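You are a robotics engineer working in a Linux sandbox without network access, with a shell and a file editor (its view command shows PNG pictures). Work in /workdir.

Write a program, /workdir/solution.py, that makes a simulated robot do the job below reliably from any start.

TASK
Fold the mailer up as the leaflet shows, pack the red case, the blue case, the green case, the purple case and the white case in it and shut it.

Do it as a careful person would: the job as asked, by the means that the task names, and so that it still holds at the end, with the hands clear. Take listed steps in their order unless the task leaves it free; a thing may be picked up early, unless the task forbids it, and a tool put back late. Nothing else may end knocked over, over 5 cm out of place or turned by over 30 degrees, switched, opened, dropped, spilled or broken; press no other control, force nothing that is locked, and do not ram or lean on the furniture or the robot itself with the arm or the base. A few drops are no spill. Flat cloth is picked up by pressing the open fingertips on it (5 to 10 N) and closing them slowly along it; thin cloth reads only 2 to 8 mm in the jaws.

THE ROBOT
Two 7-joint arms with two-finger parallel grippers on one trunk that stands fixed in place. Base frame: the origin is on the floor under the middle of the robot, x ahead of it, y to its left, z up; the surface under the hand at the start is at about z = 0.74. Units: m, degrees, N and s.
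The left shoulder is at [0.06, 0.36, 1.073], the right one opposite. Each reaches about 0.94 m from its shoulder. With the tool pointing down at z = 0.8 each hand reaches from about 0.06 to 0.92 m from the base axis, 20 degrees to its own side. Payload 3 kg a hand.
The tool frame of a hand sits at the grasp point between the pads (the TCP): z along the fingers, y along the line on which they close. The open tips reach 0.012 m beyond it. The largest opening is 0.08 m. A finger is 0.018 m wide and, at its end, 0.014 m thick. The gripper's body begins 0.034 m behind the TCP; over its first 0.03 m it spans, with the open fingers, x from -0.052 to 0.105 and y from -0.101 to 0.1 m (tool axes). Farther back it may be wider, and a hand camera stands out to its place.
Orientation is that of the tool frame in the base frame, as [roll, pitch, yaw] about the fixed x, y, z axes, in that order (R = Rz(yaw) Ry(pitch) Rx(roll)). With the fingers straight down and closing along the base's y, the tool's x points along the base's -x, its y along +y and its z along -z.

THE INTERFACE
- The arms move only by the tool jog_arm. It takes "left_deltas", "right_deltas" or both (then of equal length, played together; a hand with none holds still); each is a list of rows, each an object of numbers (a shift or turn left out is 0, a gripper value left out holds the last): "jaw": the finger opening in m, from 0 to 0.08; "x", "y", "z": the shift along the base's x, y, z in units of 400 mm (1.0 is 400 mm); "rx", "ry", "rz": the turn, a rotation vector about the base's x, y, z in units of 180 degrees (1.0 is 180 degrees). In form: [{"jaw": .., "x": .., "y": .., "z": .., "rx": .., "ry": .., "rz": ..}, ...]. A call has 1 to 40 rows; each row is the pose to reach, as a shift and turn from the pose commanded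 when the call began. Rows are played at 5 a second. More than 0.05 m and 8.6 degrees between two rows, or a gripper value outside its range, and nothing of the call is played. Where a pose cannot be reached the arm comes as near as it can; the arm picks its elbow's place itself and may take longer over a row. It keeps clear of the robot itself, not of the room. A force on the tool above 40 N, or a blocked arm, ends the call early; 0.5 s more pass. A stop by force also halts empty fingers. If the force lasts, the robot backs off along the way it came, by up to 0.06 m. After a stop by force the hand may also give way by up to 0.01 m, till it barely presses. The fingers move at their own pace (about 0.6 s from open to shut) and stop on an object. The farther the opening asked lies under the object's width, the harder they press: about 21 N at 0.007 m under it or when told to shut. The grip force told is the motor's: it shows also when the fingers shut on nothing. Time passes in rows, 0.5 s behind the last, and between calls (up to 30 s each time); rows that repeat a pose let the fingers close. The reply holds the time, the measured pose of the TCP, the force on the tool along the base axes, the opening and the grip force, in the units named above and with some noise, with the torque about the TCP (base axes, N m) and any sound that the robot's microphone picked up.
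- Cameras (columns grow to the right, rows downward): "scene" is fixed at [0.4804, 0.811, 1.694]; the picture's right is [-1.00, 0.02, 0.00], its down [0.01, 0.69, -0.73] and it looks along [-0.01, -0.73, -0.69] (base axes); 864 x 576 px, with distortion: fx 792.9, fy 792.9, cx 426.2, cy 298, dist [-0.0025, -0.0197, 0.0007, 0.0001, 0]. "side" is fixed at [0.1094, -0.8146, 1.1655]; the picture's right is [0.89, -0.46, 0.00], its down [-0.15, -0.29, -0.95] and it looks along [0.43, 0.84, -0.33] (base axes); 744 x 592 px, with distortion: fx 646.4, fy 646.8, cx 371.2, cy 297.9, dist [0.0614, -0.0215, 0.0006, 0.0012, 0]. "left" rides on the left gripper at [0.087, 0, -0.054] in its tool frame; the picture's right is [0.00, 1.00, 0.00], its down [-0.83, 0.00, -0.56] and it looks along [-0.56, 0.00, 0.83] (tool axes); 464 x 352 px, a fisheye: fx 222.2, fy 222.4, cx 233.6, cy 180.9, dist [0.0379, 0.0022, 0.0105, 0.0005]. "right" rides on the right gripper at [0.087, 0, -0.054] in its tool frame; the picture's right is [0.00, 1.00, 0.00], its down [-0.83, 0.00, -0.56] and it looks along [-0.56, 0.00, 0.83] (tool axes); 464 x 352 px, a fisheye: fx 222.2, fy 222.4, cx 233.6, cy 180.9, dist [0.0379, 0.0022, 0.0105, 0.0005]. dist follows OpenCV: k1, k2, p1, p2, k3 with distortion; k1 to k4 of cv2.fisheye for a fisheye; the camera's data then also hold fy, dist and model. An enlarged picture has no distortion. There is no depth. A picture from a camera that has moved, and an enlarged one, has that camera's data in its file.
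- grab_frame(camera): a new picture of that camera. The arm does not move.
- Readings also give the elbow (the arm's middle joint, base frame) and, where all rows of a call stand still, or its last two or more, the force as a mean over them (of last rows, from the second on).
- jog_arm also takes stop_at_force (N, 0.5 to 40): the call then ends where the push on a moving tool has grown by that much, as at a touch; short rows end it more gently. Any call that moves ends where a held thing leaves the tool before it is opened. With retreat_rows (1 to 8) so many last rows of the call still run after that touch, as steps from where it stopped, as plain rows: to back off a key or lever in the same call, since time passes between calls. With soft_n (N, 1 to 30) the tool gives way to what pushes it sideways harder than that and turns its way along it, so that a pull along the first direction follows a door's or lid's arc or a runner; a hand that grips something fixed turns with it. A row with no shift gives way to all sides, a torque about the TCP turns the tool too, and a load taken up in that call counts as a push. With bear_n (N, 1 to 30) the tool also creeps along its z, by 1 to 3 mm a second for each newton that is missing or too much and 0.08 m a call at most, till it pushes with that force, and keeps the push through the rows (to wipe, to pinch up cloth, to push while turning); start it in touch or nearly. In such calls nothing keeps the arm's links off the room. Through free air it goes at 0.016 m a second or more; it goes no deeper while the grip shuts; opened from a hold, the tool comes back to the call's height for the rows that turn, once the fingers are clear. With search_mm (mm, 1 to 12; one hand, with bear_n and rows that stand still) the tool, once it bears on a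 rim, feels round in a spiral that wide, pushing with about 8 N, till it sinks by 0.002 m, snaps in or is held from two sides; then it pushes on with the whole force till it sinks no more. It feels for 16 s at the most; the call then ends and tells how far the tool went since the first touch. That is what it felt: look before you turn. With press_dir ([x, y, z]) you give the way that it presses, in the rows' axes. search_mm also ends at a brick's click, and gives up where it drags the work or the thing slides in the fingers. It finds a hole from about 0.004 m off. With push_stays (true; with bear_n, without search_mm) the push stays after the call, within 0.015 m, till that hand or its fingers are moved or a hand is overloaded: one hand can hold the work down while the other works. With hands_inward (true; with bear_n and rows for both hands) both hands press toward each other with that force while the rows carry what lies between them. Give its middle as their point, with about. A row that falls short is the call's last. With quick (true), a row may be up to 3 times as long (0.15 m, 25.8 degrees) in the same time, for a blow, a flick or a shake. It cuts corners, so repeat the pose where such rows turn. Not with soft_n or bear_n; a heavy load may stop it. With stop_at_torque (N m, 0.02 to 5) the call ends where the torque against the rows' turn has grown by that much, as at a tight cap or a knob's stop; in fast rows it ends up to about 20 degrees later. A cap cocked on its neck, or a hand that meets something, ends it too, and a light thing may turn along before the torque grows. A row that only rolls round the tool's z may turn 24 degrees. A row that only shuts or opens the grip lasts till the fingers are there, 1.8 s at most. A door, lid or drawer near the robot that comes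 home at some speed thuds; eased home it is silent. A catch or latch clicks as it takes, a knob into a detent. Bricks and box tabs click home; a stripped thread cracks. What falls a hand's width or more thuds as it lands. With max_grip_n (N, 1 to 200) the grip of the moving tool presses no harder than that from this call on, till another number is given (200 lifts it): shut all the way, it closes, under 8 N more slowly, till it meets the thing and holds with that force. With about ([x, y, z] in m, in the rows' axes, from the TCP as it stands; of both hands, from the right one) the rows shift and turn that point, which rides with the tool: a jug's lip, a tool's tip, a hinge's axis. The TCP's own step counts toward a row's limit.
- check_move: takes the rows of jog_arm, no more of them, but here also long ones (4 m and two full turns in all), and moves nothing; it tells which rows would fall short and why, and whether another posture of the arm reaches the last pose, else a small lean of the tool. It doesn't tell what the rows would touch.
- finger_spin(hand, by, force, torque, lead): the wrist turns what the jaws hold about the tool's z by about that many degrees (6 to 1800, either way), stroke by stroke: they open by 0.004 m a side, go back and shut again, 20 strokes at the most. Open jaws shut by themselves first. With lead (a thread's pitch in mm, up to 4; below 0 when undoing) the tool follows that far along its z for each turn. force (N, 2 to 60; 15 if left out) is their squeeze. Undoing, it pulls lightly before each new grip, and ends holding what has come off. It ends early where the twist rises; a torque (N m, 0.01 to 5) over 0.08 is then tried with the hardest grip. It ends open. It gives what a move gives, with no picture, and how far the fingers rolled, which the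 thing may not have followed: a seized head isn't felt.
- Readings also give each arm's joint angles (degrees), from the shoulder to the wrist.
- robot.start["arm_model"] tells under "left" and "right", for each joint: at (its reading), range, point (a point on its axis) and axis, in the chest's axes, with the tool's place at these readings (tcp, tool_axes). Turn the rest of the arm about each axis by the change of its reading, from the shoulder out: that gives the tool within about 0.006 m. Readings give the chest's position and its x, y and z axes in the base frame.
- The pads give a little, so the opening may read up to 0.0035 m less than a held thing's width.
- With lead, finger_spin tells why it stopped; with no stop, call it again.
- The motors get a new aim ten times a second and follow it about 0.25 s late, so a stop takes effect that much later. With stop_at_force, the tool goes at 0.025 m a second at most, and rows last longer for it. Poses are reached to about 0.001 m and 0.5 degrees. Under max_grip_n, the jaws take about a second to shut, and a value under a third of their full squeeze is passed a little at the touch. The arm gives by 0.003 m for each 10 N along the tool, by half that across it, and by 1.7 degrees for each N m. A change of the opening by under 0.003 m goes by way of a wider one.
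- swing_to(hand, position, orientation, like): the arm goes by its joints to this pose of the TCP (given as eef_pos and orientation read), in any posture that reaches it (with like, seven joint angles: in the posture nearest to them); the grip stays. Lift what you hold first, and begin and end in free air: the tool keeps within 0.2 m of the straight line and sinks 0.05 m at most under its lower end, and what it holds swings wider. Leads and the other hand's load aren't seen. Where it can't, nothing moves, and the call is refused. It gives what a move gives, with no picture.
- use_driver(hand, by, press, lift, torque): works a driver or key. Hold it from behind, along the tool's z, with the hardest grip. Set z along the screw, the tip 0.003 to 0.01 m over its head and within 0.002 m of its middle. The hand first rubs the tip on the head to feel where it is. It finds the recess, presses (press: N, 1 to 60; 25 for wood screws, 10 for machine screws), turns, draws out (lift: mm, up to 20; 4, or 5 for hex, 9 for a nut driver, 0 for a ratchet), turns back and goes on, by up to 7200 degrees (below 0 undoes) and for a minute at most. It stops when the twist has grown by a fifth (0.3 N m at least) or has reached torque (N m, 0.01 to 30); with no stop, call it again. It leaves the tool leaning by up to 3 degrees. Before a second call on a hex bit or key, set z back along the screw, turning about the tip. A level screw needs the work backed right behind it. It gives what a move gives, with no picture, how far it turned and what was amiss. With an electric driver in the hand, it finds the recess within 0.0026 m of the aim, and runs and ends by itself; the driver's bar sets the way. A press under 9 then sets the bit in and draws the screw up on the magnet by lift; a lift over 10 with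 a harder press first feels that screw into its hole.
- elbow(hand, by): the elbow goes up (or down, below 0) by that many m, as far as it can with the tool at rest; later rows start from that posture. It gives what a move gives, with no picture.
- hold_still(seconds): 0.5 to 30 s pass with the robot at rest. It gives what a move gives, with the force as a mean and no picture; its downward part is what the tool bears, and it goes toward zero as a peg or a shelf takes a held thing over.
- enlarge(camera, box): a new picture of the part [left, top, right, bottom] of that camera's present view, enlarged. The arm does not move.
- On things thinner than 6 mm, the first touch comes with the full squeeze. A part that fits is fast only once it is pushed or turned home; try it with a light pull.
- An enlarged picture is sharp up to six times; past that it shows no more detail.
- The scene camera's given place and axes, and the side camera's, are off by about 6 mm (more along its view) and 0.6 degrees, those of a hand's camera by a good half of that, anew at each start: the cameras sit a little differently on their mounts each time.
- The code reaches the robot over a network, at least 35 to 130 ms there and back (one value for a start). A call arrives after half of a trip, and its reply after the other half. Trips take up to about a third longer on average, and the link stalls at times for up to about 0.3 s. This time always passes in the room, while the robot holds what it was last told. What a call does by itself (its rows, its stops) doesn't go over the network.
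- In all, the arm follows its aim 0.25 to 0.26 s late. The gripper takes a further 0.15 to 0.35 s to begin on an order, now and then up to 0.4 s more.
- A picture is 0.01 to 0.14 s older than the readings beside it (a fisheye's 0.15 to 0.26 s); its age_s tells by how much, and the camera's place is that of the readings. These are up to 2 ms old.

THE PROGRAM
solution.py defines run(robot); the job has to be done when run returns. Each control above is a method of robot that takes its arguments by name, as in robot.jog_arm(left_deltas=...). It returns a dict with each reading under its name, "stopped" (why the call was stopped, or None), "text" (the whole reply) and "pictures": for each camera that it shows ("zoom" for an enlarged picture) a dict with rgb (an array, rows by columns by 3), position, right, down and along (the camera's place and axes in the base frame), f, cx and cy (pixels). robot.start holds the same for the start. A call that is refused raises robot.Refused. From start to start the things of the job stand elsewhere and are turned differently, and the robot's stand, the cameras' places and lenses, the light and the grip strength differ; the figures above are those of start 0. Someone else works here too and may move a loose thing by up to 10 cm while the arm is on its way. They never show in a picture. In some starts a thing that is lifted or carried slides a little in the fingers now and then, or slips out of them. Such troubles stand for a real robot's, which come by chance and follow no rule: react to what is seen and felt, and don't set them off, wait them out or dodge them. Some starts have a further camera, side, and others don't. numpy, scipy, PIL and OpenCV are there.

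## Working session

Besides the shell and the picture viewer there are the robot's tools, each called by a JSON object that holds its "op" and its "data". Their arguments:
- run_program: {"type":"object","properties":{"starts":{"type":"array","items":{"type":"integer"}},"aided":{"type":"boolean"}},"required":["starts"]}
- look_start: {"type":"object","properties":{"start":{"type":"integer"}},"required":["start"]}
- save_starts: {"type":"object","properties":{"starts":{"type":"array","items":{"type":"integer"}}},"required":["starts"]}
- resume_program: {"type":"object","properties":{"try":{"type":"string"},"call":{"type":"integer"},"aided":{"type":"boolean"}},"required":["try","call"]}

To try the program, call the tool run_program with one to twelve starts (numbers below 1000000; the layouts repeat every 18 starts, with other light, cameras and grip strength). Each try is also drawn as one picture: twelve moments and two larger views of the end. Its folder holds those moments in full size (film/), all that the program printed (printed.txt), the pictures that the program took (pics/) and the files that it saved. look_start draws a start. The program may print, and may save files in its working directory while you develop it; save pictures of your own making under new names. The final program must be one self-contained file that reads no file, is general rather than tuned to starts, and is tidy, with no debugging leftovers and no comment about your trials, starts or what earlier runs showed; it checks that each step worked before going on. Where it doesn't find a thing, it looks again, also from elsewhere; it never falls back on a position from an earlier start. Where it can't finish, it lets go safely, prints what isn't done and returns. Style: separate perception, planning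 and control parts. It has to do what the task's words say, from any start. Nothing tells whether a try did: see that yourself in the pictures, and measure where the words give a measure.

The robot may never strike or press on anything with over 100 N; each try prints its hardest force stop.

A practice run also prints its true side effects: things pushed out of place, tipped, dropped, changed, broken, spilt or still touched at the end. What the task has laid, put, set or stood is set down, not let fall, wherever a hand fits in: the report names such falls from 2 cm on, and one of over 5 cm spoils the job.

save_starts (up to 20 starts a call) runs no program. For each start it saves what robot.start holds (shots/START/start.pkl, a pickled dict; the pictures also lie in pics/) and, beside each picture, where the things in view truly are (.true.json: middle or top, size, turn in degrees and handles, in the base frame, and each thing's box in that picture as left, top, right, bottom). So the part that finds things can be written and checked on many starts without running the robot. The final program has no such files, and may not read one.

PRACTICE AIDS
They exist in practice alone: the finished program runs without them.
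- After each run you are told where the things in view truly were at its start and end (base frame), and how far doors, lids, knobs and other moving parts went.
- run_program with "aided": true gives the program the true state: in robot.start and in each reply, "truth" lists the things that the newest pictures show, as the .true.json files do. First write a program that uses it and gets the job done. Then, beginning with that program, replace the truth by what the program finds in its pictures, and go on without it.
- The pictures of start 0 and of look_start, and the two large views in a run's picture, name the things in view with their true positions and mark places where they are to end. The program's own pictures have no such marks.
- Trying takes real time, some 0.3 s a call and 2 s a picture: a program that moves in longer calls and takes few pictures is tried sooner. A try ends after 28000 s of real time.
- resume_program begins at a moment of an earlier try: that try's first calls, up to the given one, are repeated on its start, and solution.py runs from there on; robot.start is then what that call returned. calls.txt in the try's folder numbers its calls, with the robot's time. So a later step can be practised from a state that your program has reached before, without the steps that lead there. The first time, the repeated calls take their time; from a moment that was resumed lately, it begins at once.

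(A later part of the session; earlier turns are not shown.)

```bash
cd /workdir && cat src/c_plan* src/d_ctrl*
```

```text
# ======================================================================================================================
# Planning
# ======================================================================================================================

TIP = 12.2                      # from the TCP to the fingertips
FINGER_WIDTH, FINGER_DEPTH = 18.4, 14.7
SHOULDER = {'left': vec(60, 360), 'right': vec(60, -360)}
AZIMUTH = {'left': 115.0, 'right': 245.0}       # middle of the directions in which a hand can point its camera side
AZIMUTH_RANGE = 130.0
REACH = 792.0                   # from the shoulder, fingers down
ELBOW_UP, ELBOW_OUT = 10.0, 70.0                # angles of the upper arm's joint; an elbow that is out keeps the wrists apart
TRAVEL_HEIGHT = 170.0
GRIP_HEIGHT = 22.0              # of the TCP over a case's bottom
CARRY_HEIGHT = GRIP_HEIGHT + 46
LEAD_X = 62.0                   # where along the mailer the leading hand works on the front wall and the lid
SLOTS = [(46, 27), (46, -17), (-46, 27), (-46, -17), (0, 5)]


@dataclass
class Pose:
    """Place and axes of a tool, and the opening to go with them (None keeps it)."""
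    at: np.ndarray
    axes: np.ndarray
    jaw: float = None

    def shifted(self, x=0.0, y=0.0, z=0.0):
        return replace(self, at=self.at + (x, y, z))

    def at_height(self, z):
        return replace(self, at=vec(*self.at[:2], z))

    def opened(self, jaw):
        return replace(self, jaw=jaw)


class Frame:
    """A frame on the table. A mirrored one lets either hand play the part that is written for the mailer's +x side."""

    def __init__(self, pose=(0, 0, 0), side=1):
        self.origin = vec(pose[0], pose[1], 0)
        self.turn, self.flip = rot('z', pose[2]) @ np.diag([side, 1, 1]), np.diag([1, side, 1])

    def to_table(self, pose):
        return Pose(self.origin + self.turn @ pose.at, self.turn @ pose.axes @ self.flip, pose.jaw)

    def from_table(self, pose):
        return Pose(self.turn.T @ (pose.at - self.origin), self.turn.T @ pose.axes @ self.flip, pose.jaw)


def tool(azimuth, lean=0.0, roll=0.0):
    """Fingers down with the camera toward `azimuth`; the hand leans toward its camera and rolls about that direction."""
    return rot('z', azimuth) @ np.diag([1.0, -1, -1]) @ rot('y', -lean) @ rot('x', roll)


def fingertip(point, axes, offset, jaw):
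    """The pose that puts a spot at the end of the fingers (`offset` along the tool's x and y) on a point."""
    return Pose(vec(*point) - axes @ (*offset, TIP), axes, jaw)


def blade(point, jaw=0.0):
    """Pushing with the narrow face of the shut fingers that looks away from the camera."""
    return fingertip(point, tool(0, -1, 0.6), (-FINGER_WIDTH / 2, 0), jaw)


def far_pad(point, roll, jaw):
    """Working with the pad of the finger on the lid's side; the hand stands beside the mailer."""
    return fingertip(point, tool(0, 0, roll), (0, -jaw / 2), jaw)


def near_pad(point, roll, jaw):
    return fingertip(point, tool(0, 0, roll), (0, jaw / 2), jaw)


def interpolate(hand, start, end, shares):
    """Poses between two others; the hand turns the way round that its wrist allows."""
    azimuths = [AZIMUTH[hand] + wrap(bearing(pose.axes[:, 0]) - AZIMUTH[hand]) for pose in (start, end)]
    first, last = (rot('z', -azimuth) @ pose.axes for azimuth, pose in zip(azimuths, (start, end)))
    tilt = Rotation.from_matrix(first.T @ last).as_rotvec()
    return [Pose(start.at + (end.at - start.at) * share,
                 rot('z', np.interp(share, (0, 1), azimuths)) @ first @ Rotation.from_rotvec(tilt * share).as_matrix(), end.jaw)
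            for share in shares]


def angle_between(first, second):
    return np.degrees(Rotation.from_matrix(first.axes.T @ second.axes).magnitude())


def rows_along(starts, paths, step, turn):
    """Cuts the hands' paths into equally many rows of at most `step` mm and `turn` degrees."""
    rows, last = {hand: [] for hand in paths}, dict(starts)
    for k in range(max(map(len, paths.values()))):
        goals = {hand: path[min(k, len(path) - 1)] for hand, path in paths.items()}
        count = 1
        for hand, goal in goals.items():
            quarters = interpolate(hand, last[hand], goal, np.linspace(0, 1, 5))
            angle = 4 * max(map(angle_between, quarters, quarters[1:]))
            count = max(count, int(np.ceil(max(np.linalg.norm(goal.at - last[hand].at) / step, angle / turn) - 1e-6)))
        for hand, goal in goals.items():
            rows[hand] += interpolate(hand, last[hand], goal, np.arange(1, count + 1) / count)
        last = goals
    return rows


def steps(start, end, step):
    """Evenly spaced values after `start` up to `end`."""
    return np.linspace(start, end, int(np.ceil(abs(end - start) / step)) + 1)[1:]


# ---- Paths of the fingers on the card, in the mailer frame ----

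def folding_tip(angle, length):
    """Distance from the hinge and height of a fingertip that holds a panel at an angle, 9 mm inside its free edge."""
    if angle <= 90:
        out, height = (0, CARD / 2) + length * heading(angle) + CARD / 2 * heading(angle - 90)
        return vec(out, max(height - 9, 1.2))
    return (0, CARD / 2) + (length - 9) * heading(angle) + CARD / 2 * heading(angle - 90)


def ear_push(angle, end):
    """A corner of the shut fingers low against the front (end -1) or back (end 1) ear of a standing side; it rolls, not slides."""
    along, normal = heading(-90 - angle), heading(-angle)
    corner = vec(FINGER_WIDTH / 2 if angle > 90 else -FINGER_WIDTH / 2, FINGER_DEPTH)
    distance = np.interp(angle, (0, 25), (28, 39)) - FINGER_WIDTH * (angle > 90)
    x, y = (96.5, -53.5) + distance * along + CARD / 2 * normal - corner
    return fingertip((x, -end * y, 12), tool(0, 2), (0, 0), 0)


def front_point(wall, top, inner, distance):
    """(y, z) on the outer face of the inner wall, `distance` from its hinge, with the front's three folds at these angles."""
    point, direction = vec(-56.5, CARD / 2), 180
    for fold, length in (wall, 36.8), (top, 7.2), (inner, distance):
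        direction -= fold
        point = point + length * heading(direction)
    return point + CARD / 2 * heading(direction + 90)


def front_push(wall, top, inner, force=0.0):
    """The back of the far finger against the front, near its free edge, pressing along the front wall with that force."""
    upright = wall + top + inner > 90
    point = front_point(wall, top, inner, 26) + (2, 0) if upright else front_point(wall, top, inner, 37) + (1, -11)
    return fingertip((LEAD_X, *point + force * heading(-wall) / (1.3, 2.5)), tool(0, 0, np.interp(wall, (0, 60), (15, 10))), (0, -27), 28)


def front_wall_push(wall):
    """The near pad against the front wall; the far finger stays over an inner wall that is already bent."""
    y, z = (-56.5, CARD / 2) + 36.8 * heading(180 - wall) + CARD / 2 * heading(270 - wall)
    return near_pad((LEAD_X, y + 2, z - 8), np.interp(wall, (60, 86), (28, 15)), np.interp(wall, (60, 80), (62, 34)))


def astride_front(z, roll):
    """One finger outside the front wall and the other on the inner wall."""
    return near_pad((LEAD_X, np.interp(z, (20, 32), (-57, -59.5)), z), roll, np.interp(z, (14, 28), (30, 34)))


FLAP_HINGE, FLAP_LENGTH, FLAP_STAND = 197.3, 28.2, 40.0
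TUCK = 44.0                     # how far from the lid's nose the far finger stands while the flap is tucked in


def flap_pinch(point, squeeze=None, sink=0.0, give=0.0):
    """The near finger stands on the lid while the far pad is at a point (out from the flap's hinge, up)."""
    out, up = point
    raised = 13 if up > CARD else 0
    span = vec(out + FLAP_STAND + raised, up - CARD)
    jaw = np.linalg.norm(span) - raised
    pose = far_pad((40, FLAP_HINGE + out, up - sink), bearing(span), jaw)
    return Pose(pose.at, rot('x', give) @ pose.axes, None if squeeze is None else jaw - squeeze)


def flap_tip(angle):
    """Where the far pad's end has to be to hold the flap at an angle."""
    edge = point = (0, CARD / 2) + FLAP_LENGTH * heading(angle) + CARD / 2 * heading(angle - 90)
    for _ in range(4):
        roll = bearing(point + (FLAP_STAND + 13, -CARD))
        point = edge - 9 * heading(max(angle, roll + 90))
        point[1] = max(point[1], 0.5)
    return point


def lid_point(wall, lid, short=0.0):
    """(y, z) on the lid's outer face, `short` of its nose, with the back wall and the lid folded by these angles."""
    return (56.5, CARD / 2) + 37.5 * heading(wall) + (103.3 - short) * heading(wall + lid) + CARD / 2 * heading(wall + lid - 90)


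def nose_push(wall, lid, roll=0.0):
    """The far pad behind the lid's nose."""
    y, z = lid_point(wall, lid) - 2.5 * np.clip((80 - wall) / 50, 0, 1) * heading(wall + lid)
    return far_pad((LEAD_X, y, z - 11), roll, 80)


def lid_press(wall, gape, short, roll=0.0, jaw=80.0, sink=0.0):
    """The far pad's end on the lid, which stands `gape` degrees open."""
    y, z = lid_point(wall, 180 - gape - wall, short)
    return far_pad((LEAD_X, y, z - sink), roll, jaw)


def nose_press(gape, lift=0.0):
    """The helping hand's shut fingers on the lid's nose."""
    y, z = lid_point(90, 90 - gape)
    return Pose(vec(-78, y, z + TIP + lift), tool(180, 6), 0)


def tucking_grip(gape, flap, distance, short, squeeze=0.0):
    """The far pad's end on the lid and the near pad on the flap, which is folded by `flap`, `distance` from its hinge."""
    lid = 180 - gape
    on_lid = lid_point(90, 90 - gape, short)
    on_flap = lid_point(90, 90 - gape) - CARD / 2 * heading(lid - 90) + min(distance, FLAP_LENGTH) * heading(lid + flap)
    span, past = on_lid - on_flap - CARD / 2 * heading(lid + flap - 90), max(0, distance - FLAP_LENGTH)
    jaw = np.sqrt(span @ span - past ** 2)
    return far_pad((LEAD_X, *on_lid), bearing(span) + bearing((jaw, past)), jaw).opened(None if squeeze is None else jaw - squeeze)


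# ---- Room on the table ----

SIDES_ROOM, EARS_ROOM = rectangle(-165, 165, -32, 32), rectangle(-142, 142, -114, 114)
STATION_ROOM = mirrored([(118, -140), (118, 95), (160, 112), (160, 198), (90, 262)])
PIVOT = vec(0, 43)              # middle of the flat blank
FINGER_PRINT = np.array([(x, s * y) for x in (-11, 0, 11) for y in (26, 37, 48) for s in (1, -1)])
HAND_PRINT = np.array([(x, y) for x in (-36, 0, 36) for y in (-101, -50, 50, 101)] + [(x, y) for x in (-52, 70, 105) for y in (-50, 0, 50)])


def clearance(grid, mask):
    """Distance of each cell from the marked ones."""
    return ndimage.distance_transform_edt(~mask) * grid.cell if mask.any() else np.full(grid.shape, 1000.0)


def stretch(hand, points):
    return np.linalg.norm(points - SHOULDER[hand], axis=-1)


def hand_at(pose, side):
    """The hand that is on this side of a mailer."""
    return 'left' if side * heading(pose[2])[1] > 0 else 'right'


def other_hand(hand):
    return 'left' if hand == 'right' else 'right'


def lead_side(pose):
    """The side of the mailer whose hand reaches the flap more easily."""
    return min((1, -1), key=lambda side: stretch(hand_at(pose, side), placed((40 * side, 210), pose)))


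def choose_station(table, mailer):
    """A pose at the near edge, with the mailer's front hanging over it and room for the hands on both sides."""
    room = clearance(table.grid, ~table.free & (table.depth(table.grid.points) > 15))
    outline = np.concatenate([np.linspace(a, b, 6) for a, b in zip(STATION_ROOM[1:-2], STATION_ROOM[2:-1])])

    def cost(pose):
        cramped = np.clip(95 - table.grid.value(room, placed(outline, pose)), 0, None).mean()
        needs = [(side, (65 * side, 155)) for side in (1, -1)] + [(lead_side(pose), (40 * lead_side(pose), 200))]
        farthest = max(stretch(hand_at(pose, side), placed(point, pose)) for side, point in needs)
        return cramped + max(0, farthest - REACH + 15) + 0.03 * np.linalg.norm(pose[:2] - mailer.pose[:2])

    inward = table.edge[2]
    return min((vec(*placed((85, along), table.edge), inward - 90) for along in np.arange(-250, 251, 5)), key=cost)


@dataclass
class Slide:
    """How a hand that pinches a side wall moves the mailer."""
    hand: str
    grip: Pose              # in the mailer frame
    poses: list             # of the mailer

    def swept(self, mailer):
        return [faces[0] for pose in self.poses for faces in mailer.moved(pose).faces().values()]


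def plan_slide(start, goal):
    """The mailer turns about its middle while that goes straight; the hand is the one whose wrist allows the turn."""
    options = []
    ends = np.array([placed(PIVOT, start), placed(PIVOT, goal)])
    for turn in wrap(goal[2] - start[2]) + vec(0, 360, -360):
        for hand, side, azimuth in itertools.product(SHOULDER, (1, -1), (90, -90)):
            first = wrap(start[2] + azimuth - AZIMUTH[hand])
            twist = max(abs(first), abs(first + turn))
            farthest = max(stretch(hand, placed((96.5 * side, 0), pose)) for pose in (start, goal))
            cost = abs(turn) + 0.2 * farthest + 0.3 * abs(wrap(goal[2] + azimuth - 180)) + 20 * max(0, twist - AZIMUTH_RANGE)
            options.append((cost, turn, hand, side, azimuth))
    _, turn, hand, side, azimuth = min(options)
    poses = []
    for share in steps(0, 1, 1 / max(abs(turn) / 5, np.linalg.norm(ends[1] - ends[0]) / 12, 1)):
        yaw = start[2] + turn * share
        poses.append(vec(*placed(-PIVOT, (*(ends[0] + (ends[1] - ends[0]) * share), yaw)), yaw))
    return Slide(hand, Pose(vec(98 * side, 0, 28), tool(azimuth)), poses)


class Obstacles:
    """What a hand that grips a case has to keep clear of."""

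    def __init__(self, table, mailer, cases):
        self.grid = grid = table.grid
        faces = [face for pair in mailer.faces().values() for face in pair]
        self.low = clearance(grid, grid.mask([face for face in faces if face[:, 2].max() > 9] + [case.outline() for case in cases]))
        self.tall = clearance(grid, grid.mask([face for face in faces if face[:, 2].max() > 50]))
        self.unknown = ndimage.gaussian_filter((~table.free & (table.depth(grid.points) > 15)).astype(float), 3)

    def crowding(self, place, azimuth):
        fingers, hand = (placed(points, (*place, azimuth)) for points in (FINGER_PRINT, HAND_PRINT))
        value = self.grid.value
        return (60 * np.clip(5 - value(self.low, fingers), 0, None).mean() + 150 * value(self.unknown, fingers).mean()
                + 60 * np.clip(10 - value(self.tall, hand), 0, None).mean() + 60 * value(self.unknown, hand).mean())


@dataclass
class Grasp:
    hand: str
    azimuth: float
    lean: float

    def pose(self, place, height, jaw=None):
        return Pose(vec(*place[:2], height), tool(self.azimuth, self.lean), jaw)


def choose_grasp(case, obstacles, hands=tuple(SHOULDER)):
    """The least crowded way to grip a case, and its cost. Beyond its reach a hand leans back toward its shoulder."""
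    options = []
    place = case.pose[:2]
    for hand, azimuth in itertools.product(hands, case.pose[2] + vec(0, 90, 180, 270)):
        distance = stretch(hand, place)
< truncated lines 324-496 >
... in starts.items()}
        turns = [list(goals)]
        if len(goals) == 2:
            left, right = (np.linspace(starts[hand].at[:2], goals[hand].at[:2], 10) for hand in ('left', 'right'))
            gaps = np.linalg.norm(left - right, axis=1)
            if gaps[0] < 250:
                rises = dict.fromkeys(goals, max(rises.values()))
            if gaps.min() < min(240, gaps[0] - 20, gaps[-1] - 20):
                left_first = np.linalg.norm(left[-1] - right[0]) > np.linalg.norm(right[-1] - left[0])
                turns = [[hand] for hand in sorted(goals, reverse=not left_first)]
        for hands in turns:
            self.move({hand: [starts[hand].shifted(z=rises[hand]), goals[hand].at_height(max(goals[hand].at[2], TRAVEL_HEIGHT)),
                              goals[hand], goals[hand]] for hand in hands}, exact=False)
        for hand, goal in goals.items():
            if np.linalg.norm(self.measured(hand).at - goal.at) > 12 or angle_between(self.measured(hand), goal) > 5:
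                raise Hitch('a pose was out of reach')
            self.settle(hand, 0.25)


class Hand:
    """One hand, working in a frame."""

    def __init__(self, arms, name, frame=Frame()):
        self.arms, self.name, self.frame = arms, name, frame

    @property
    def aim(self):
        return self.frame.from_table(self.arms.aims[self.name])

    @property
    def measured(self):
        return self.frame.from_table(self.arms.measured(self.name))

    @property
    def force(self):
        return self.frame.turn.T @ self.arms.force(self.name)

    @property
    def opening(self):
        return self.arms.opening(self.name)

    def path(self, poses):
        return {self.name: [self.frame.to_table(pose) for pose in poses]}

    def go(self, *poses, **options):
        return self.arms.move(self.path(poses), **options)

    def travel(self, pose):
        self.arms.travel({self.name: self.frame.to_table(pose)})

    def grip(self, jaw, **options):
        self.go(*[self.aim.opened(jaw)] * 3, **options)

    def steer(self, *poses, **options):
        """Goes through poses against a springy load, making up for how far the arm gave way so far."""
        give = np.clip(self.aim.at - self.measured.at, -5, 5)
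        self.go(*[pose.shifted(*give) for pose in poses], **options)

    def lower(self, pose):
        """Comes down to a pose from above, feeling for anything in the way."""
        self.travel(pose.at_height(max(pose.at[2] + 20, 58)))
        if self.go(pose, step=5, stop_at_force=5):
            raise Hitch('something was in the way of the fingers')
        if np.linalg.norm(self.force) < 2:
            self.arms.settle(self.name, 0.4)

    def touch(self, pose):
        """Comes down on a surface that should stop the hand at this pose."""
        self.lower(pose.shifted(z=4.5))
        if not self.go(pose.shifted(z=-5), step=0.8, stop_at_force=2):
            raise Hitch('the fingers found nothing to stand on')

    def pin(self, pose, force):
        """Holds the work down till the hand is moved again."""
        self.travel(pose.at_height(TRAVEL_HEIGHT))
        self.arms.swing_elbow(self.name, ELBOW_OUT)
        self.touch(pose)
        self.arms.pinned = self.name, self.frame, self.frame.origin[:2] - self.arms.measured(self.name).at[:2]
        self.go(*[self.aim] * 9, bear_n=force, push_stays=True, press_dir=[0, 0, -1])

    def pin_card(self, y, force, jaw=56):
        """The hand leans outward, away from the working one."""
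        self.pin(fingertip((-72, y, CARD), tool(180, 8), (FINGER_WIDTH / 2, 0), jaw), force)


def pry_up(hand, hinge, y, length):
    """Presses on the free edge of a flat panel and lifts it by friction. Returns how far off its place the edge was."""
    hand.touch(blade((hinge + length + 5, y, 0.2)))
    pressing, advance = hand.aim.shifted(z=0.3), 8
    for _ in range(6):
        pressing = pressing.shifted(x=-advance)
        hand.go(*[pressing] * 3, step=1.2)
        if hand.force[0] > 11:
            break
        advance = min((13 - hand.force[0]) / 2.5, 4)
    else:
        raise Hitch('the finger did not meet the edge of the card')
    preload = hand.measured.at[0] - pressing.at[0]
    offset = hand.measured.at[0] - FINGER_WIDTH / 2 - hinge - length
    arc = [(length - preload * (1 - angle / 125)) * heading(angle) for angle in (*range(1, 10), *np.arange(10, 51, 2.5))]
    hand.go(*[pressing.shifted(x=out + preload - length, z=up) for out, up in arc])
    hand.go(blade((hinge + length + 5 + offset, y, arc[-1][1] - 4)), step=8)
    return offset


def fold_panel(hand, hinge, y, length, angle, top, dwell):
    """Folds a panel that now stands at `angle` inward to `top` and holds it there, since the card springs back."""
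    def holding(fold, gap):
        out, up = folding_tip(fold, length)
        return blade((hinge + out + gap, y, up))

    if angle < 14:
        hinge += pry_up(hand, hinge, y, length)
        hand.go(holding(15, 4.5).shifted(z=5), holding(15, 4.5).shifted(z=0.5), step=5)
    else:
        hand.lower(holding(15, 8).shifted(z=2))
    hand.go(*[holding(fold, -1.5) for fold in (*range(20, 101, 5), 100, 100)])
    if hand.force[0] < 1.2:
        hand.go(holding(60, 10))
        raise Hitch('the finger slipped over the edge of the card')
    hand.go(*[holding(fold, -1.5) for fold in steps(100, top, 5)])
    hand.arms.wait(dwell)
    hand.go(*[holding(fold, 2) for fold in steps(top, 70, 10)], holding(70, 8).shifted(z=25))


def fold_ear(hand, end):
    beside = ear_push(0, end).shifted(x=17)
    hand.lower(beside.shifted(y=-55 * end))
    hand.go(beside, step=12)
    hand.go(*[ear_push(angle, end) for angle in np.linspace(0, 158, 22)])
    hand.arms.wait(4)
    hand.go(*[ear_push(angle, end) for angle in steps(158, 70, 16)], ear_push(70, end).shifted(z=50))


def right_side(hand):
    """Pushes a side, which gives way when its ears are folded, upright again."""
    hand.lower(blade((116, 0, 26)))
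    hand.go(blade((94, 0, 26)), step=2, stop_at_force=3)
    hand.go(blade((108, 0, 26)), blade((108, 0, 50)))


def slide_mailer(arms, mailer, slide):
    hand = Hand(arms, slide.hand, Frame(mailer.pose))
    hand.lower(slide.grip.opened(26))
    hand.grip(0, max_grip_n=15)
    try:
        if hand.opening < 0.8:
            raise Hitch('the fingers missed the side wall')
        arms.move({slide.hand: [Frame(pose).to_table(slide.grip) for pose in slide.poses]}, carrying=True)
    finally:
        hand.grip(26)


def raise_front(hand, wall, top, inner):
    """Stands the overhanging front up from these folds and brings it over the ears, with a finger on either side of the wall."""
    if top + inner > 70:
        hand.lower(front_wall_push(wall).shifted(y=-12))
        hand.go(*[front_wall_push(fold) for fold in (*steps(wall, 86, 2), 86, 86)])
        return
    start = front_push(wall, top, inner)
    hand.lower(start.shifted(y=-12))
    if wall < 10:
        if not hand.go(start.shifted(y=6), step=0.8, stop_at_force=2):
            raise Hitch('the finger did not meet the front edge')
        shift, wall = hand.measured.at[1] - start.at[1] - 0.5, 36
        hand.go(*[front_push(fold, top + min(fold, 7), inner + min(fold, 5), np.interp(fold, (0, 6, 36), (4, 7, 0))).shifted(y=shift)
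                  for fold in (*np.arange(0, 6, 0.8), *range(6, wall + 1, 2))])
    hand.go(*[front_push(fold, top + 8, inner + 5) for fold in steps(wall, 88, 3)])
    hand.arms.wait(5)
    for folds in np.array_split(steps(top + 8, 86, 3), 4):
        hand.go(*[front_push(90, fold, inner + 6) for fold in folds])
    hand.go(*[astride_front(37, 17)] * 3, step=3)


def press_inner_wall(hand):
    """Slides down astride the front wall, which turns the inner wall down; eases off where that catches."""
    for _ in range(5):
        for z in 32, 28, 24, 20, 14, 8, 5:
            hand.go(*[astride_front(z, np.interp(z, (28, 33), (0, 8)))] * 3, step=2, max_grip_n=200)
            if hand.force[2] > 14:
                break
        else:
            return
        hand.go(*[astride_front(37, 17)] * 3, step=3)
    raise Hitch('the inner wall would not go down')


def squeeze_front(hand):
    """Brings the inner wall up against the front wall; its tabs scrape over the floor."""
    for jaw in 26, 22, 18, 14:
        hand.go(*[near_pad((LEAD_X, -57.5, 5), 0, jaw)] * 3)
    for pull, lift in (0, 0), (2, 0), (0, 1), (4, 1), (0, 0), (6, 2):
        hand.go(*[Pose(vec(LEAD_X, -52.5 - pull, 17.5 + lift), tool(0), 0)] * 6, step=2)
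        if hand.opening < 11:
            break
    if not 7 < hand.opening < 14:
        raise Hitch('the inner wall did not come up against the front wall')


def latch_front(hand, latched):
    """Eases the grip and slides down the squeezed walls till their tabs click into the floor."""
    wall = Pose(vec(LEAD_X, -52.5, 17.5), tool(0))
    for grip, z in (14, 15), (14, 13), (11, 12), (11, 11), (8, 10), (8, 9), (6, 9), (14, 7):
        hand.go(*[wall.at_height(z)] * 3, step=1, max_grip_n=grip)
        if latched() or hand.force[2] > 26:
            break
    hand.go(wall, step=3)
    hand.grip(24, max_grip_n=200)
    hand.go(*[Pose(vec(LEAD_X, -28, 22), tool(0), 80)] * 3, step=8)


def hold_front_wall(hand, tilt):
    """Takes the mailer by its front wall and tips it forward, which lifts the lid's end off the table."""
    wall = Pose(vec(-55, -53, 27), tool(180))
    hand.lower(wall.opened(30))
    hand.grip(0, max_grip_n=200)
    if not 6 < hand.opening < 13:
        hand.grip(30)
        raise Hitch('the fingers missed the front wall')
    tip_mailer(hand, tilt)


def tip_mailer(hand, tilt):
    foot = vec(-55, -58, 0)
    hand.go(Pose(foot + rot('x', tilt) @ (0, 5, 27), rot('x', tilt) @ tool(180)), turn=1.5)


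def crease_flap(hand):
    """Pinches the flap up against a finger that stands on the lid."""
    preload, top = vec(-11.4, 0), 111
    hand.lower(flap_pinch((FLAP_LENGTH + 7, -8), 0, -14))
    hand.go(flap_pinch((FLAP_LENGTH + 7, -8), 0, -10))
    hand.go(*[flap_pinch((FLAP_LENGTH, -8), 12, -10)] * 5, max_grip_n=15)
    hand.go(*[flap_pinch(preload + (FLAP_LENGTH - k, 9.5 * k - 8), None, 10 * k - 10) for k in steps(0, 1, 0.2)])
    hand.go(*[flap_pinch(preload + (FLAP_LENGTH - 1, 1.5), None, 8, 1.2)] * 2, step=2)
    path, jaw = [], 100
    for angle in range(21, top + 1, 3):
        pose = flap_pinch(preload + flap_tip(angle), np.interp(angle, (20, 45, 80), (6, 4, 1.5)), 8, 1.2)
        if pose.jaw < jaw - 3.2 or angle == top:
            jaw = pose.jaw
        path.append(pose.opened(jaw))
    hand.go(*path)
    hand.arms.wait(2)
    clear = preload + (0.9 * FLAP_LENGTH, 0.6 * FLAP_LENGTH)
    hand.go(*[flap_pinch(preload + flap_tip(90), 0, 8, 1.2)] * 2, *[flap_pinch(clear, 0, 8, 1.2)] * 2)
    hand.go(flap_pinch(clear, None, -2), flap_pinch(clear, None, -60), step=15)


def raise_back_wall(lead, helper):
    """Lifts the lid by its nose till the back wall's fold is set; the helper holds the tipped mailer."""
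    def lifting(wall):
        return nose_push(wall, min(13, wall), np.interp(wall, (3, 15), (-10, 0)))

    lead.lower(far_pad((LEAD_X, 212, 3), -10, 80))
    lead.go(far_pad((LEAD_X, 199, 3), -10, 80), *[lifting(wall) for wall in (4, 6, 8, 11, 14)], step=15)
    tip_mailer(helper, 0)
    lead.go(*[lifting(wall) for wall in (*steps(14, 66, 4), *steps(66, 20, 6))], far_pad((LEAD_X, 205, 130), 0, 80))


def lower_lid(lead, helper, wall):
    """Swings the lid over from where its back wall rests and leaves the lead holding it a little open."""
    helper.pin(fingertip((-85, -57.9, 39.6), tool(-90, 20), (-4.5, 0), 0), 20)
    lead.lower(nose_push(wall - 5, 0).shifted(y=12))
    lead.go(nose_push(wall - 5, 0), nose_push(wall, 0), nose_push(wall + 3, 5),
            *[nose_push(angle, 13) for angle in steps(wall + 4, 82, 4)])
    lead.go(*[lid_press(83, 85, 42)] * 2, step=6)
    lead.go(*[lid_press(np.interp(gape, (70, 85), (90, 84)), gape, np.interp(gape, (62, 72, 85), (56, 45, 42)),
                        np.interp(gape, (62, 75), (-7, 0))) for gape in np.arange(82, 61, -2.5)])
    helper.go(helper.aim.shifted(z=18), helper.aim.shifted(y=-40, z=36), Pose(vec(-190, -20, 130), tool(180)), step=20)
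    helper.go(Pose(vec(-190, 20, 190), tool(180, 6)), nose_press(70, 30), nose_press(70, 30))
    helper.arms.settle(helper.name, 0.5)
    helper.go(nose_press(70, 3), *[nose_press(gape) for gape in (67, 64, 61, 58)])
    gapes = steps(58, 24, 3)
    lead.arms.move({**helper.path([nose_press(gape) for gape in gapes]),
                    **lead.path([lid_press(90, gape, np.interp(gape, (24, 50), (TUCK, 52)), np.interp(gape, (24, 40, 56), (-2, 0, -5)), sink=-2) for gape in gapes])})
    lead.go(*[lid_press(90, 24, TUCK, 2, jaw, -3) for jaw in (75, 70, 70, 70)])
    lead.steer(*[lid_press(90, 24, TUCK, 4, 70, 1)] * 2, step=2)
    helper.go(nose_press(24, 25), Pose(vec(-190, -20, 130), tool(180)))


def tuck_flap(hand):
    """Bends the flap under, leads it in behind the front wall and presses the lid home."""
    hand.steer(*[lid_press(90, 24, TUCK, 4, 70, 1)] * 3, turn=3)
    path = [tucking_grip(24, flap, 35, TUCK, np.interp(flap, (60, 90), (0, 2.5))) for flap in range(57, 118, 3)]
    hand.steer(*path, *[path[-1]] * 3, max_grip_n=200)
    for gape in 24, 22, 20, 18, 16, 14, 12:
        hand.steer(*[tucking_grip(gape, 114, 1.5 * gape - 2, TUCK, None)] * 3, turn=2)
        if hand.force[2] > 16:
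            return False
    hand.steer(*[lid_press(90, 12, TUCK, 6, 58)] * 4, turn=3)
    for gape in 8, 4, 0:
        hand.steer(*[lid_press(90, gape, TUCK, -1, 58)] * 3, turn=3)
        if hand.force[2] > 14:
            return gape == 0
    return True


def set_down_case(hand, pose):
    """Lowers a held case, which should stand at this pose of the hand, till it bears on something, and lets go."""
    if not hand.go(pose.shifted(z=5), step=5, stop_at_force=3):
        hand.go(pose.shifted(z=-6), step=1, stop_at_force=2)
    hand.grip(44)
    hand.go(hand.aim.shifted(z=20), pose.at_height(85), pose.at_height(85), step=20)


def move_case(hand, start, way, goal):
    """Takes a case from one pose of the hand to another, low over the table. If that fails, it is put back."""
    def holding():
        return abs(hand.opening - CASE_WIDTH + 1) < 3.5

    if hand.go(start.shifted(z=22), start, step=5, stop_at_force=5):
        raise Hitch('something was in the way of the fingers')
    hand.grip(0, max_grip_n=200)
    if not holding():
        hand.grip(52)
        raise Hitch('the fingers did not close on the case')
    try:
        hand.go(start.at_height(CARRY_HEIGHT), step=15, carrying=True)
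        hand.go(*way, *[goal.at_height(CARRY_HEIGHT)] * 2, step=25, carrying=True)
    except Hitch:
        if holding():
            hand.go(hand.aim.at_height(CARRY_HEIGHT), start.at_height(CARRY_HEIGHT), step=25)
            set_down_case(hand, start)
        raise
    if not holding():
        raise Hitch('the case slipped out of the fingers')
    set_down_case(hand, goal)
```

```bash
cd /workdir && sed -n 318,354p src/c_plan.py; sed -n 1,146p src/d_ctrl.py
```

```text
def choose_grasp(case, obstacles, hands=tuple(SHOULDER)):
    """The least crowded way to grip a case, and its cost. Beyond its reach a hand leans back toward its shoulder."""
    options = []
    place = case.pose[:2]
    for hand, azimuth in itertools.product(hands, case.pose[2] + vec(0, 90, 180, 270)):
        distance = stretch(hand, place)
        gain = 3 * max(heading(azimuth) @ (SHOULDER[hand] - place) / distance, 0.01)
        lean = max(0, distance - REACH) / gain
        twist = abs(wrap(azimuth - AZIMUTH[hand]))
        cost = (obstacles.crowding(place, azimuth) + 0.1 * distance + 0.08 * abs(wrap(azimuth - 180))
                + 3 * lean + 50 * max(0, lean - 15) + 20 * max(0, twist - AZIMUTH_RANGE))
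        options.append((cost, Grasp(hand, azimuth, min(lean, 15))))
    return min(options, key=lambda option: option[0])[::-1]


def choose_parking(table, case, hand, obstacles, reserved):
    """A place near a case that the work will not need, and the grasp in which to set it down; None if there is none."""
    grid = table.grid
    good = (clearance(grid, ~table.free) > 28) & (reserved > 34) & (obstacles.low > 45) & (stretch(hand, grid.points) < REACH - 25)
    spots = grid.points[::3, ::3][good[::3, ::3]]
    spots = spots[np.argsort(np.linalg.norm(spots - case.pose[:2], axis=1))[:300]]

    def cost(option):
        spot, azimuth = option
        return (obstacles.crowding(spot, azimuth) + 0.1 * np.linalg.norm(spot - case.pose[:2])
                + 0.4 * (max(0, 70 - grid.value(obstacles.low, spot[None])[0]) + max(0, 50 - grid.value(reserved, spot[None])[0])))

    azimuths = table.edge[2] + vec(180, 90 if hand == 'left' else 270)
    return min(itertools.product(spots, azimuths), key=cost, default=None)


def way_round_lid(mailer, place):
    """Points on the way from a place to the open mailer that keep a low hand clear of the raised lid."""
    x, y = Frame(mailer.pose).from_table(Pose(vec(*place[:2], 0), np.eye(3))).at[:2]
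    lane = np.copysign(165, x)
    points = [(lane, y)] * int(abs(x) < 165 and y > 60) + [(lane, 20)] * int(y > 30)
    return [placed(point, mailer.pose) for point in points]


# ======================================================================================================================
# Control
# ======================================================================================================================

class Hitch(Exception):
    """A move did not go as planned."""


class Arms:
    """The robot's arms and hand cameras, in the table frame."""

    def __init__(self, robot):
        self.robot, self.readings = robot, robot.start
        self.aims = {hand: self.measured(hand) for hand in SHOULDER}
        self.mounts = {hand: np.zeros(6) for hand in SHOULDER}
        self.jaws = {hand: self.opening(hand) for hand in SHOULDER}     # as last ordered
        self.greys = {}
        self.clicks = 0
        self.pinned = None      # the hand that holds the mailer down, the mailer's frame and that frame's place from the hand

    def measured(self, hand):
        axes = Rotation.from_euler('xyz', self.readings[f'{hand}_orientation'], degrees=True).as_matrix()
        return Pose(np.array(self.readings[f'{hand}_eef_pos']) * 1000 - TABLE_Z * UP, axes)

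    def force(self, hand):
        return np.array(self.readings.get(f'{hand}_mean force', self.readings[f'{hand}_wrist_force']))

    def opening(self, hand):
        return self.readings[f'{hand}_opening'] * 1000

    def wait(self, seconds):
        self.readings = self.robot.hold_still(seconds=seconds)

    def view(self, hand):
        picture = self.robot.grab_frame(camera=hand)['pictures'][hand]
        view = View(hand, picture, self.opening(hand), self.mounts[hand], self.greys.get(hand))
        self.greys[hand] = view.grey
        return view

    def swing_elbow(self, hand, swivel):
        """In free air, swings an elbow outward to this angle of the upper arm's joint."""
        turn, pitch, before, elbow, forearm, wrist, flange = self.readings[f'{hand}_joint angles']
        twist = 0.6 * (ELBOW_UP - swivel)
        like = [turn + before - swivel, max(pitch, 0.4 * swivel), swivel, elbow, twist, wrist, flange + 0.7 * (forearm - twist)]
        with suppress(self.robot.Refused):
            self.readings = self.robot.swing_to(hand=hand, position=self.readings[f'{hand}_eef_pos'],
                                                orientation=self.readings[f'{hand}_orientation'], like=like)
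        self.aims[hand] = self.measured(hand)

    def raise_elbows(self):
        for hand in SHOULDER:
            if abs(self.readings[f'{hand}_joint angles'][2] - ELBOW_UP) > 35 and self.aims[hand].at[2] > TRAVEL_HEIGHT - 30:
                self.swing_elbow(hand, ELBOW_UP)

    def _follow_pin(self, moved):
        """The mailer goes with the hand that holds it down, which yields a little."""
        if self.pinned:
            hand, frame, offset = self.pinned
            if hand in moved:
                self.pinned = None
            else:
                frame.origin[:2] = self.measured(hand).at[:2] + offset

    def _row(self, hand, pose):
        """A row of jog_arm. Small changes of the opening are left out, since the jaws would open wide for them."""
        aim = self.aims[hand]
        turn = Rotation.from_matrix(pose.axes @ aim.axes.T).as_rotvec() / np.pi
        row = dict(zip(('x', 'y', 'z', 'rx', 'ry', 'rz'), map(float, (*(pose.at - aim.at) / 400, *turn))))
        if pose.jaw is not None and abs(pose.jaw - self.jaws[hand]) > 3.2:
            self.jaws[hand] = float(np.clip(pose.jaw, 0, 80))
            row['jaw'] = self.jaws[hand] / 1000
        return row

    def _note_aim(self, hand, poses, reply, touched_in, options):
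        """Keeps track of the commanded pose, from which the next rows count."""
        measured = self.measured(hand)
        if reply['stopped'] and self.readings[f'{hand}_grasp_force'] < 12:
            self.jaws[hand] = self.opening(hand)
        if touched_in:
            before, after = [self.aims[hand], *poses][touched_in - 1:touched_in + 1]
            way = (after.at - before.at) / (np.linalg.norm(after.at - before.at) + 1e-9)
            self.aims[hand] = Pose(after.at + way * (way @ (measured.at - after.at)), after.axes)
        elif reply['stopped'] or 'out of reach' in reply['text']:
            self.aims[hand] = measured
        elif 'bear_n' in options:
            self.aims[hand] = poses[-1].at_height(measured.at[2] - 0.3 * self.force(hand)[2]).opened(None)
        else:
            self.aims[hand] = poses[-1].opened(None)

    def settle(self, hand, gain):
        """In free air, moves the noted aim part of the way to the measured pose, or all the way if that is far off."""
        aim, measured = self.aims[hand], self.measured(hand)
        self.aims[hand], = interpolate(hand, aim, measured, [1 if np.linalg.norm(aim.at - measured.at) > 5 else gain])

    def move(self, paths, step=40.0, turn=8.0, carrying=False, exact=True, **options):
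        """Takes the hands along their paths. Tells whether a touch that was asked for ended the move."""
        rows = rows_along(self.aims, paths, step, turn)
        while all(rows.values()):
            deltas = {f'{hand}_deltas': [self._row(hand, pose) for pose in poses[:40]] for hand, poses in rows.items()}
            try:
                self.readings = reply = self.robot.jog_arm(**deltas, **options)
            except self.robot.Refused as refusal:
                raise Hitch(f'a move was refused: {refusal}') from refusal
            text = reply['text']
            self.clicks += ''.join(re.findall(r'heard:.*', text)).count('click')
            stop = re.search(r'stopped in row (\d+)', text)
            played = int(stop[1]) if stop else 40
            touched = 'as much as was asked' in text
            for hand, poses in rows.items():
                self._note_aim(hand, poses[:40], reply, touched and min(played, len(poses)), options)
            self._follow_pin(() if 'bear_n' in options else paths)
            if touched:
                return True
            if reply['stopped'] and (carrying or 'held thing left' not in text):
                raise Hitch(reply['stopped'])
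            shortfalls = re.findall(r'short by ([\d.]+) m and ([\d.]+)', text)
            if exact and any(float(m) > 0.005 or float(degrees) > 3 for m, degrees in shortfalls):
                raise Hitch('a pose was out of reach')
            rows = {hand: poses[played:] for hand, poses in rows.items()}
        return False

    def way_for(self, hand, poses):
        """Where the other hand has to go, if it is idle, to let this one pass through the poses."""
        other = other_hand(hand)
        idle, side = self.aims[other], np.sign(SHOULDER[other][1])
        points = np.concatenate([np.linspace(a.at, b.at, 6) for a, b in zip([self.aims[hand], *poses], poses)])
        gap = 245 + 60 * max(abs(pose.axes[1, 1]) for pose in (*poses, idle))
        ahead = points[:, 0] - idle.at[0]
        needed = (side * points[:, 1] + np.sqrt(np.clip(gap ** 2 - 0.3 * ahead ** 2, 0, None))).max()
        if idle.at[2] < 75 or side * idle.at[1] > needed - 10:
            return {}
        return {other: Pose(vec(min(idle.at[0], 720), side * needed, 200), tool(90 * side))}

    def travel(self, goals):
        """Takes the hands up, across and down to poses in free air; one after the other where they might meet."""
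        if len(goals) == 1:
            (hand, goal), = goals.items()
            goals = {**self.way_for(hand, [goal]), **goals}
        starts = {hand: self.aims[hand] for hand in goals}
        rises = {hand: max(0, TRAVEL_HEIGHT - start.at[2]) for hand, start in starts.items()}
        turns = [list(goals)]
        if len(goals) == 2:
            left, right = (np.linspace(starts[hand].at[:2], goals[hand].at[:2], 10) for hand in ('left', 'right'))
            gaps = np.linalg.norm(left - right, axis=1)
```

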